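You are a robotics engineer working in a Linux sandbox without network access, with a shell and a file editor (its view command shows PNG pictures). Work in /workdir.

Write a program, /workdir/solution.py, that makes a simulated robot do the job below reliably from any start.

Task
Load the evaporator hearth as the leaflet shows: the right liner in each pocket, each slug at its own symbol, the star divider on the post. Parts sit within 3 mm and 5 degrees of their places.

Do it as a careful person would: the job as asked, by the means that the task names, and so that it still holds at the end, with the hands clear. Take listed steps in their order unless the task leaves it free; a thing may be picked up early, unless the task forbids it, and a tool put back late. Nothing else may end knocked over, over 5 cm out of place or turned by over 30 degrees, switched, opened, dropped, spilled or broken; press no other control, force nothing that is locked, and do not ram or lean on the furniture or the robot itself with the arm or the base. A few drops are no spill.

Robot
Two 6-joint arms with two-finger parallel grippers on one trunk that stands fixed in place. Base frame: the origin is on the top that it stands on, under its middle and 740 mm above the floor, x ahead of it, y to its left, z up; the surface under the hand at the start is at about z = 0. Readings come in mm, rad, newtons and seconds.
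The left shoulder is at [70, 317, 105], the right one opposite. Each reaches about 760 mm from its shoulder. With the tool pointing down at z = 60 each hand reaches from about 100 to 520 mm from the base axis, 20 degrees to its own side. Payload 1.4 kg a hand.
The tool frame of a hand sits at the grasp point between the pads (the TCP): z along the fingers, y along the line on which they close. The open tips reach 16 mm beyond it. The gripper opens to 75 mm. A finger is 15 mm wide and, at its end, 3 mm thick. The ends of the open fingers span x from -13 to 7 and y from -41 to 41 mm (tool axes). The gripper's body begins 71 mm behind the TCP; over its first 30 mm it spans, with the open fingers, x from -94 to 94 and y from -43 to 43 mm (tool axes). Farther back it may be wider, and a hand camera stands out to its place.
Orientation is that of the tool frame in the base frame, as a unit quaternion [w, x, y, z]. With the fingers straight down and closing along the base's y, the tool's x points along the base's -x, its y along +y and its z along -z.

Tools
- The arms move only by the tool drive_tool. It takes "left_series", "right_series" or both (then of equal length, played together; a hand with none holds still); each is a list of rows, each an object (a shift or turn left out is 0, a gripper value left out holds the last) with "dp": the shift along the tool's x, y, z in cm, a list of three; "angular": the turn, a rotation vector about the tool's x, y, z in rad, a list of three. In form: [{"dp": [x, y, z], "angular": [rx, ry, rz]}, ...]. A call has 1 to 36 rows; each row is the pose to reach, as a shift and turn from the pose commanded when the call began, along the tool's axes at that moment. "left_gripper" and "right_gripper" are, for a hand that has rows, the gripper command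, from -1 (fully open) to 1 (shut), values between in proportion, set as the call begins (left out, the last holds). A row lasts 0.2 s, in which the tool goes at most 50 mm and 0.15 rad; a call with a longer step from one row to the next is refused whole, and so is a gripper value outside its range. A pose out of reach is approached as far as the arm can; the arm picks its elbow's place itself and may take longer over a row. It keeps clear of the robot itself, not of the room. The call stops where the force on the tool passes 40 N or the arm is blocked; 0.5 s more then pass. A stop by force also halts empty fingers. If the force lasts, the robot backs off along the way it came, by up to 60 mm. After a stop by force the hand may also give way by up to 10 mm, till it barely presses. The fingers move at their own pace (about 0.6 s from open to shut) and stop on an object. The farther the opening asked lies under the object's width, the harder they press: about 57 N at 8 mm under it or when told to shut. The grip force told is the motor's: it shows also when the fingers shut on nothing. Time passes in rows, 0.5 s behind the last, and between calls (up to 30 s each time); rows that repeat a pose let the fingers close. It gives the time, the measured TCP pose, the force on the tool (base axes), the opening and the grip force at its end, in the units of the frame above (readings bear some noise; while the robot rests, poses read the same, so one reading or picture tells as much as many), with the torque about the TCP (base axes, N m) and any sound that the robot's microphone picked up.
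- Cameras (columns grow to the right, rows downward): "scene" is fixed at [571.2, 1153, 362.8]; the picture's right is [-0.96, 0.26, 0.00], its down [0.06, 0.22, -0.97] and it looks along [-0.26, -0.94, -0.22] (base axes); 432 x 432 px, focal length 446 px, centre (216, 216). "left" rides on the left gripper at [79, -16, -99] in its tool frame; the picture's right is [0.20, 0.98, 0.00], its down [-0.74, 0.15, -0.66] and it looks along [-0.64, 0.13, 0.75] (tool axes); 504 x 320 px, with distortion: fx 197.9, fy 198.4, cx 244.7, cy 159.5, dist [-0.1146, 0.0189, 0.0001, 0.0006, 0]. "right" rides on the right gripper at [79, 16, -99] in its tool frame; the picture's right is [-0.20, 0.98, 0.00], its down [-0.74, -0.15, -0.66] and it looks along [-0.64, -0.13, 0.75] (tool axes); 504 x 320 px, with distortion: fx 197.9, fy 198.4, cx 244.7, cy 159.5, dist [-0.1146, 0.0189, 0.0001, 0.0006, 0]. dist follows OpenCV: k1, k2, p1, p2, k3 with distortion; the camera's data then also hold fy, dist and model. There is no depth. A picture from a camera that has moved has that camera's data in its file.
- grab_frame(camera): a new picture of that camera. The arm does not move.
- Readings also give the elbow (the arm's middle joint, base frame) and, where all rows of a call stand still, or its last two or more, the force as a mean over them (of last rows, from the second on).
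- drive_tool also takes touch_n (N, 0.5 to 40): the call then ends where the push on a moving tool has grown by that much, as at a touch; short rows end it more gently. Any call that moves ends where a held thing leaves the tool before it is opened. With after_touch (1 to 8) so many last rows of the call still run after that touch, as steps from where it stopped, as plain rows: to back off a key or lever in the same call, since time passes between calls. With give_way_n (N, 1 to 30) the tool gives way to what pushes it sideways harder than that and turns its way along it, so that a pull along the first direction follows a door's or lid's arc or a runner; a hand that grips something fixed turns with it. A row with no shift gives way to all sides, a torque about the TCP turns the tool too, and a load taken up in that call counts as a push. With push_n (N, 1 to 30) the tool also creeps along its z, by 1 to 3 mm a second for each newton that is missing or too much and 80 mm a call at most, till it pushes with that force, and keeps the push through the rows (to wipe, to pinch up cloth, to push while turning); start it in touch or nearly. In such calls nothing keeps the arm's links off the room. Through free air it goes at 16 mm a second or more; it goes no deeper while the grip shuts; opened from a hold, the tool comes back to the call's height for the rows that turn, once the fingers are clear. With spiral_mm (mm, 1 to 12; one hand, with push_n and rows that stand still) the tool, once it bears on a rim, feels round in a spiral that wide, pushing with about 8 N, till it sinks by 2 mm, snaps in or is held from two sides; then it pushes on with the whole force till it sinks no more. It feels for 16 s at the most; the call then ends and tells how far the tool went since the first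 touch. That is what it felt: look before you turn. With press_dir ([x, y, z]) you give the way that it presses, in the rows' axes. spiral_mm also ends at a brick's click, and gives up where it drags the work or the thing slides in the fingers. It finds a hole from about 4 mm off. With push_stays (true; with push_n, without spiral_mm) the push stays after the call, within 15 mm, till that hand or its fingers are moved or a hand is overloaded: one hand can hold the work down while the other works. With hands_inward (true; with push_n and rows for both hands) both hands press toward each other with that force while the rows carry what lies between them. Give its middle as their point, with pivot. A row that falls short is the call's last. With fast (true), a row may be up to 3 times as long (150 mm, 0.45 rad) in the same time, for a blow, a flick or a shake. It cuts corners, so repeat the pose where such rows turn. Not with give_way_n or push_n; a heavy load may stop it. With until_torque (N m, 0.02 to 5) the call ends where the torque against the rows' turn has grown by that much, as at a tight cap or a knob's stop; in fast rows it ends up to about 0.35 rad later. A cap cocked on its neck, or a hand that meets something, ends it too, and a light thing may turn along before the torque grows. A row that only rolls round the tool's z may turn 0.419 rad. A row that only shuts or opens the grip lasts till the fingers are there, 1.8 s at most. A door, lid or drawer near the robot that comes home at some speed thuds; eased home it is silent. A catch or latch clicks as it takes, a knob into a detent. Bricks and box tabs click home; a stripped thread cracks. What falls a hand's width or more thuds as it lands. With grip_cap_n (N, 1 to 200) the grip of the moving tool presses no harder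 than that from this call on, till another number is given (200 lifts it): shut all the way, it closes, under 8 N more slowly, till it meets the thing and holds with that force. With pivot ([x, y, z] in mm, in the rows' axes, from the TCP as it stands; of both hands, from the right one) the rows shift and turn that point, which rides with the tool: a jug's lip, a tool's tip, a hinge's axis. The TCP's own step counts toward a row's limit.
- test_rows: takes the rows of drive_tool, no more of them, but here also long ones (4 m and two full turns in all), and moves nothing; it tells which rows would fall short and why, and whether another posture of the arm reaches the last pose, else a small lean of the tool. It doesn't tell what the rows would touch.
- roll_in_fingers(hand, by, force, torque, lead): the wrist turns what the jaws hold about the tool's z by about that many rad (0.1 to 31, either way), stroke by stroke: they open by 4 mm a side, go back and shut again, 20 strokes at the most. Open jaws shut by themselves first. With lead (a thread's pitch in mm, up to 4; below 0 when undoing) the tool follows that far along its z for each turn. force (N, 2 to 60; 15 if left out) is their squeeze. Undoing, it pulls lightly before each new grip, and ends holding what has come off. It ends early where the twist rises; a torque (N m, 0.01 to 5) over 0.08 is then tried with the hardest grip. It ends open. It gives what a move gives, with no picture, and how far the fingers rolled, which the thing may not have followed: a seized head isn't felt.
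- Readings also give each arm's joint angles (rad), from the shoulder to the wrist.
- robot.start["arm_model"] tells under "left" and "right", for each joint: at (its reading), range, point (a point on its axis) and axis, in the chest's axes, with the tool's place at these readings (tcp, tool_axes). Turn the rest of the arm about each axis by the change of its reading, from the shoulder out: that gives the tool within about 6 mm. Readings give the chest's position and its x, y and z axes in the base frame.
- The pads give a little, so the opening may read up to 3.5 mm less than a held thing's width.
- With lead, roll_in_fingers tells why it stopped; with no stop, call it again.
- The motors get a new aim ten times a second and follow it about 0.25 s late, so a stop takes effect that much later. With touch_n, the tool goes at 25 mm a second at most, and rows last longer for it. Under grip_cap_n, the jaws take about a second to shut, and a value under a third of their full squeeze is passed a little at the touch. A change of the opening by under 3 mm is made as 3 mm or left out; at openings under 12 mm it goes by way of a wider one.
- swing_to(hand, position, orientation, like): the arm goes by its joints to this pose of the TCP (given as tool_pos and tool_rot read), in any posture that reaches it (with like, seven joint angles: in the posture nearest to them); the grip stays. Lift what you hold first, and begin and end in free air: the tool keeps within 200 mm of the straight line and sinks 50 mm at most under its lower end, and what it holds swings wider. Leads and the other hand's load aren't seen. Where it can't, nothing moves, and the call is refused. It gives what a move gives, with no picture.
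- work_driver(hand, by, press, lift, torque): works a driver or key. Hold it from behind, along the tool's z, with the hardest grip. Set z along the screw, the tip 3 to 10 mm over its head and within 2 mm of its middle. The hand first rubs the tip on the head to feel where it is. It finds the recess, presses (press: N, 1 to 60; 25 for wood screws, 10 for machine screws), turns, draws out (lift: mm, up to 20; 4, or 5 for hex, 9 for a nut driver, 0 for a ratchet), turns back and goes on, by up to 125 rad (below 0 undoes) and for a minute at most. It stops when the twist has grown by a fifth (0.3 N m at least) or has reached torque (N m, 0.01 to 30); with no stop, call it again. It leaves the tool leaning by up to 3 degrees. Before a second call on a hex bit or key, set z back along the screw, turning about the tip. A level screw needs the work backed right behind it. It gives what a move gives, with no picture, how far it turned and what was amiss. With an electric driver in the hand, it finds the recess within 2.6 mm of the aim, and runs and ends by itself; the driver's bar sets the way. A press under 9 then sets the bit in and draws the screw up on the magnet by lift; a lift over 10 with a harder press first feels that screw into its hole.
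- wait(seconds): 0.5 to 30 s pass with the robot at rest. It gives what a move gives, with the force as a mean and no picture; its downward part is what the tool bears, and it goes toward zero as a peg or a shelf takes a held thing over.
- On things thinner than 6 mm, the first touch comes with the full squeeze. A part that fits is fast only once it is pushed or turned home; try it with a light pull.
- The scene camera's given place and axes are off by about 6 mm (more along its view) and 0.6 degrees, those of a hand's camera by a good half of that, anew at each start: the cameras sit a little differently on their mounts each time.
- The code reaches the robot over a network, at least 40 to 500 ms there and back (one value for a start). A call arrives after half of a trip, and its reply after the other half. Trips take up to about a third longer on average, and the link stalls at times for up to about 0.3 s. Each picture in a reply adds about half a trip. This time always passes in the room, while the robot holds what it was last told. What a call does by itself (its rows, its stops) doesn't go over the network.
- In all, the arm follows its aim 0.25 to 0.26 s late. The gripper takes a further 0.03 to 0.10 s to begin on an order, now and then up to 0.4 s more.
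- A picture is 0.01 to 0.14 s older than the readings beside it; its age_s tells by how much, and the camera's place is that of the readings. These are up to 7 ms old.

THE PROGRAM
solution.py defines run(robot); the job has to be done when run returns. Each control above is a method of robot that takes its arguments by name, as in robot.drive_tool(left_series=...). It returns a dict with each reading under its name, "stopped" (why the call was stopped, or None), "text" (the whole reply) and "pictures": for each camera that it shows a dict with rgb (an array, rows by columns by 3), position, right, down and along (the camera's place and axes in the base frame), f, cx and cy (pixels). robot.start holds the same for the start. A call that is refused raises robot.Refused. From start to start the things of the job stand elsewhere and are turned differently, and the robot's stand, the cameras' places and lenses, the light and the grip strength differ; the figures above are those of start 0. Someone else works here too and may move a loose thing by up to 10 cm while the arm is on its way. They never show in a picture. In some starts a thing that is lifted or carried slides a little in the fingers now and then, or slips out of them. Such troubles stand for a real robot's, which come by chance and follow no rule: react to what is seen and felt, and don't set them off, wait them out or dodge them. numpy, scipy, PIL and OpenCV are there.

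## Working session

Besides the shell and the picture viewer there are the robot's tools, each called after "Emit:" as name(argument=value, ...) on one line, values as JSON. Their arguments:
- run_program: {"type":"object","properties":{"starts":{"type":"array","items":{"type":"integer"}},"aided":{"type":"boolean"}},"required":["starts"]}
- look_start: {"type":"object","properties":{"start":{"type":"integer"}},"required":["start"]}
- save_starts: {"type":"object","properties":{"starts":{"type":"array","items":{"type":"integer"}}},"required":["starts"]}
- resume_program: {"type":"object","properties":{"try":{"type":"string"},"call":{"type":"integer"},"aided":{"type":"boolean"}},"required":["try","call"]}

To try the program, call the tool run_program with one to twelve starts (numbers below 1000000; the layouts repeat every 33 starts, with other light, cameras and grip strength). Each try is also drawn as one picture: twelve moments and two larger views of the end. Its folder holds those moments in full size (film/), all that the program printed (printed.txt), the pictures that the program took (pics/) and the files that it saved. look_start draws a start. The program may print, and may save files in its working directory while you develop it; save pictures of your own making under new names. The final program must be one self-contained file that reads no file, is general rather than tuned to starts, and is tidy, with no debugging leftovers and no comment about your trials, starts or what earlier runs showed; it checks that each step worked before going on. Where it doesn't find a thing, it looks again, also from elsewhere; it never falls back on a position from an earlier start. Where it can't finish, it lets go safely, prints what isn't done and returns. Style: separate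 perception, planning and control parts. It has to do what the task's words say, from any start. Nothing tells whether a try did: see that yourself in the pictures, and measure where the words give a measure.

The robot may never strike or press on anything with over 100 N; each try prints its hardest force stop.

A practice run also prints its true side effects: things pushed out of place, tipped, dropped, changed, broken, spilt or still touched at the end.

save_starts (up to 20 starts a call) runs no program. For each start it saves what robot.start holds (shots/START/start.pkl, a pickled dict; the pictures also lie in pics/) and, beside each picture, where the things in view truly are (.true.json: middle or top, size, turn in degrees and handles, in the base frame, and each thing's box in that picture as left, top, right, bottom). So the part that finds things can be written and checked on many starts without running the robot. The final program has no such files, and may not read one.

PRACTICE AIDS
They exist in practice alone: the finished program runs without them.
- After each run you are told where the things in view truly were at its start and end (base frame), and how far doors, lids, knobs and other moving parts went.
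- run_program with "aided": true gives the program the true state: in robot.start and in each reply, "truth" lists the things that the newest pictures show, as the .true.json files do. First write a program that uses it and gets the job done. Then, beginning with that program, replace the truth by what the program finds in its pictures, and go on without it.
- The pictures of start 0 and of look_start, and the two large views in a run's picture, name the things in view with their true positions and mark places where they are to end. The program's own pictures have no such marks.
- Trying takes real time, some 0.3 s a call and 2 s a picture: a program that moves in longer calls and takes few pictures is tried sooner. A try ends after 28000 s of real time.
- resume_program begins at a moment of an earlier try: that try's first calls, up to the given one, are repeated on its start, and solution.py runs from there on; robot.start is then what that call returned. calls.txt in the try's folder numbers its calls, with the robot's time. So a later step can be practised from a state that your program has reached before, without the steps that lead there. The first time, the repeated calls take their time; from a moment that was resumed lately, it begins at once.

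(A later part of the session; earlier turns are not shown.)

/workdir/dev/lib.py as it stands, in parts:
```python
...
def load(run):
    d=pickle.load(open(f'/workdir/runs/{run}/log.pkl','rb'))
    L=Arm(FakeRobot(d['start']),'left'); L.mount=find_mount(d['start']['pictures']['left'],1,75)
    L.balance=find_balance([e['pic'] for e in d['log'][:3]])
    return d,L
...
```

Emit:
save_starts(starts=[349,382,415,448])

```text
start 349: the simulator could not run this start; take another
start 382: the simulator could not run this start; take another
start 415: the simulator could not run this start; take another
shots/448: start.pkl, pics/000_scene.true.json, pics/000_right.true.json, pics/000_left.true.json
```

Emit:
run_program(starts=[448])

```text
start 448: the program ran to its end; ended at 631 s after 354 calls; force stops 0; side effects: none; picture: runs/035_start448/film.png
truly, at the start (base frame, mm): molybdenum liner middle [314.0, 546.0, 16.0], turned -87.0 degrees; gold slug middle [181.0, 5.0, 16.0], turned -91.0 degrees; graphite liner middle [241.0, 613.0, 16.0], turned -87.0 degrees; titanium slug middle [152.0, 88.0, 16.0], turned -127.0 degrees; alumina liner middle [247.0, 473.0, 16.0], turned -87.0 degrees; germanium slug middle [235.0, 117.0, 16.0], turned -109.0 degrees; graphite liner middle [317.0, 476.0, 16.0], turned -87.0 degrees; aluminium slug middle [125.0, 32.0, 16.0], turned -118.0 degrees; molybdenum liner middle [244.0, 543.0, 16.0], turned -87.0 degrees; copper slug middle [179.0, 144.0, 16.0], turned -136.0 degrees; graphite liner middle [310.0, 616.0, 16.0], turned -87.0 degrees; silica slug middle [208.0, 61.0, 16.0], turned -100.0 degrees; star divider middle [479.0, -32.0, 23.0], turned -70.0 degrees; liner tray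 middle [279.0, 544.0, 6.0], turned -87.0 degrees; glove box middle [515.0, -600.0, 35.0], turned -86.0 degrees; leaflet middle [498.0, 337.0, 133.0], turned -92.0 degrees
truly, at the end (base frame, mm): molybdenum liner middle [168.0, 300.0, 53.0], turned -75.0 degrees; gold slug middle [168.0, 300.0, 57.0], turned -81.0 degrees; graphite liner middle [195.0, 255.0, 53.0], turned 150.0 degrees; titanium slug middle [195.0, 255.0, 57.0], turned -26.0 degrees; alumina liner middle [247.0, 255.0, 53.0], turned -118.0 degrees; germanium slug middle [247.0, 255.0, 57.0], turned -67.0 degrees; graphite liner middle [273.0, 300.0, 53.0], turned -122.0 degrees; aluminium slug middle [273.0, 300.0, 57.0], turned -63.0 degrees; molybdenum liner middle [246.0, 345.0, 53.0], turned -138.0 degrees; copper slug middle [246.0, 345.0, 57.0], turned -66.0 degrees; graphite liner middle [194.0, 345.0, 53.0], turned -74.0 degrees; silica slug middle [194.0, 345.0, 57.0], turned 33.0 degrees; star divider middle [220.0, 300.0, 79.0], turned -90.0 degrees; liner tray middle [279.0, 544.0, 6.0], turned -87.0 degrees
Trouble: the left arm has no free way
The hearth is loaded.
```

```bash
cd /workdir && head -3 runs/033_start360/calls.txt | cut -c1-200; grep -nv -E "(drive_tool|grab_frame)$" runs/033_start360/calls.txt | cut -c1-200; python3 -c "
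import json,glob
f=sorted(glob.glob('runs/033_start360/pics/*.json'));print(len(f));print(json.load(open(f[50])))"
```

```text
1 0.8 s swing_to
2 7.2 s drive_tool
3 8.1 s swing_to
1:1 0.8 s swing_to
3:3 8.1 s swing_to
226:226 392.2 s swing_to
285:285 490.4 s swing_to
300:300 515.3 s swing_to
361:361 676.6 s swing_to
437:437 840.2 s swing_to
471:471 906.5 s swing_to
150
{'position': [215.2, 244.2, 169.3], 'right': [-0.0281, 0.9896, -0.1407], 'down': [0.4672, 0.1375, 0.8733], 'along': [0.8837, -0.0412, -0.4663], 'f': 197.9, 'cx': 244.7, 'cy': 159.5, 'fy': 198.4, 'dist': [-0.1146, 0.0189, 0.0001, 0.0006, 0], 'model': 'radial', 'age_s': 0.079}
```

```bash
cd /workdir && cat > /tmp/c.py <<'E'
import glob,cv2,numpy as np
R='/workdir/runs/033_start360'
calls=[l.split() for l in open(R+'/calls.txt')]
g=[(int(c[0]),c[1]) for c in calls if c[-1]=='grab_frame']
f=[x for x in sorted(glob.glob(R+'/pics/*.png')) if '/000_' not in x]
print(len(g),len(f))
sel=[(c,x) for c,x in zip(g,f) if 220<=c[0]<=232 or 278<=c[0]<=330]
sel=sel[:20]
ims=[]
for c,x in sel:
    im=cv2.resize(cv2.imread(x)[:260,50:450],None,fx=.8,fy=.8,interpolation=cv2.INTER_AREA); cv2.putText(im,f'{c[0]} {c[1]}s',(3,14),0,.5,(0,255,255),1,cv2.LINE_AA); ims.append(im)
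while len(ims)%5: ims.append(0*ims[0])
cv2.imwrite('/workdir/view/a.png',np.vstack([np.hstack(ims[i:i+5]) for i in range(0,len(ims),5)]))
E
python3 /tmp/c.py
```

```text
147 147
```

View /workdir/view/a.png

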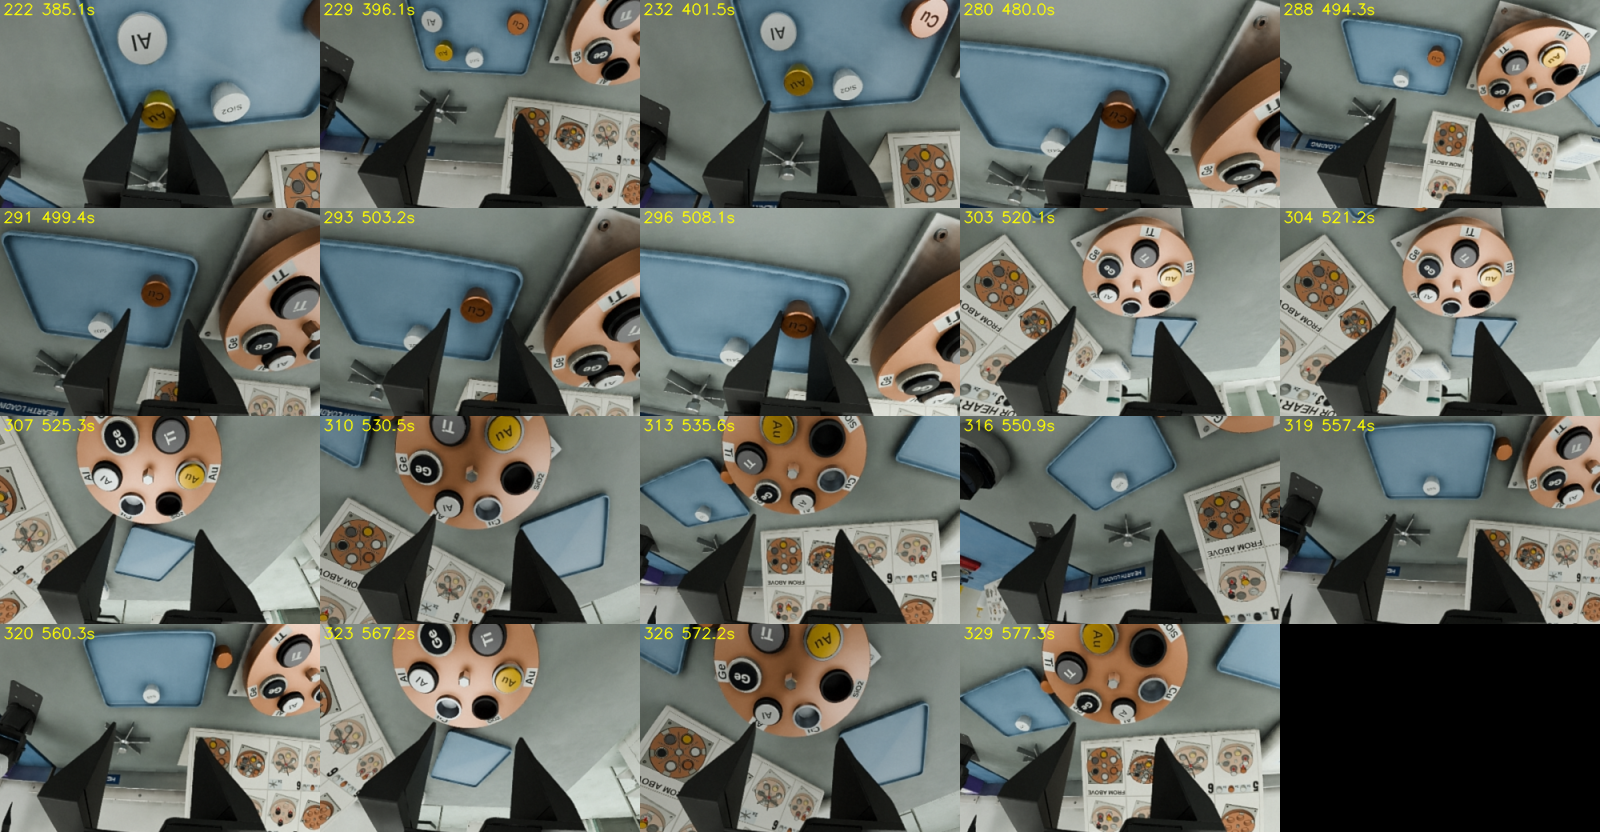

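```bash
cd /workdir && sed -i 's/^sel=\[.*/sel=[(c,x) for c,x in zip(g,f) if 331<=c[0]<=470]; print([c[0] for c,_ in sel]); sel=[sel[int(i)] for i in np.linspace(0,len(sel)-1,25)]/; s/^sel=sel\[:20\]//' /tmp/c.py && python3 /tmp/c.py
```

```text
147 147
[332, 334, 344, 346, 352, 354, 364, 367, 369, 373, 376, 378, 384, 387, 389, 392, 395, 397, 400, 406, 409, 411, 414, 417, 419, 421, 428, 431, 434, 440, 442, 444, 446, 449, 452, 455, 457, 460, 463, 465]
```

View /workdir/view/a.png

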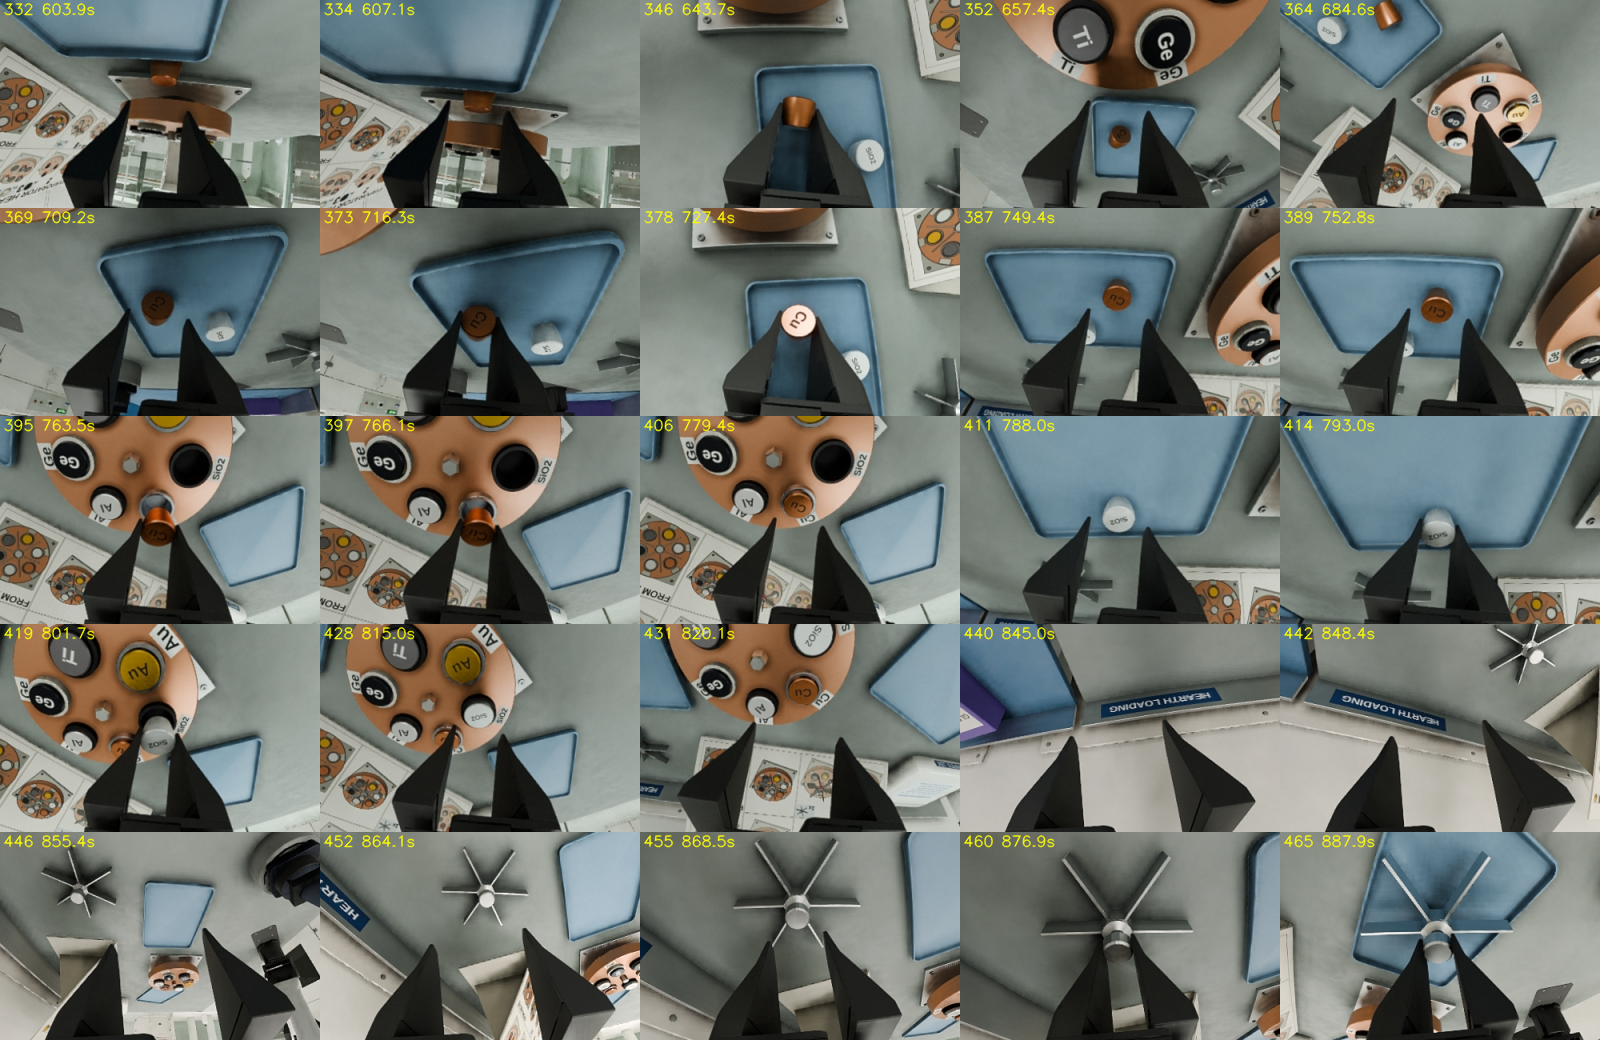

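```bash
cd /workdir && md5sum solution.py runs/03[1235]_*/solution.py | cut -d' ' -f1 | sort | uniq -c; cat runs/03[1235]_*/printed.txt | sed -E 's/row [0-9]+/row N/; s/(left|right) (arm|hand)/\2/g; s/\[.*\]//' | sort | uniq -c; grep -l "left the tool" runs/03[1235]_*/printed.txt | wc -l; grep -cE "open\(|pickle|imread|imwrite|truth" solution.py
```

```text
     34 e91fa9ced68116d3e64257e03e60fc26
     33 The hearth is loaded.
      1 Trouble: the Au stands otherwise than thought
      2 Trouble: the alumina isn't where it was
      1 Trouble: the arm has no free way
     13 Trouble: the arm was stopped: stopped in row N (hand): the held thing left the tool; the commanded pose is now the measured one
      1 Trouble: the divider stands otherwise than thought
      1 Trouble: the fingers have missed the slug
      2 Trouble: the left camera can't be brought over 
9
0
```

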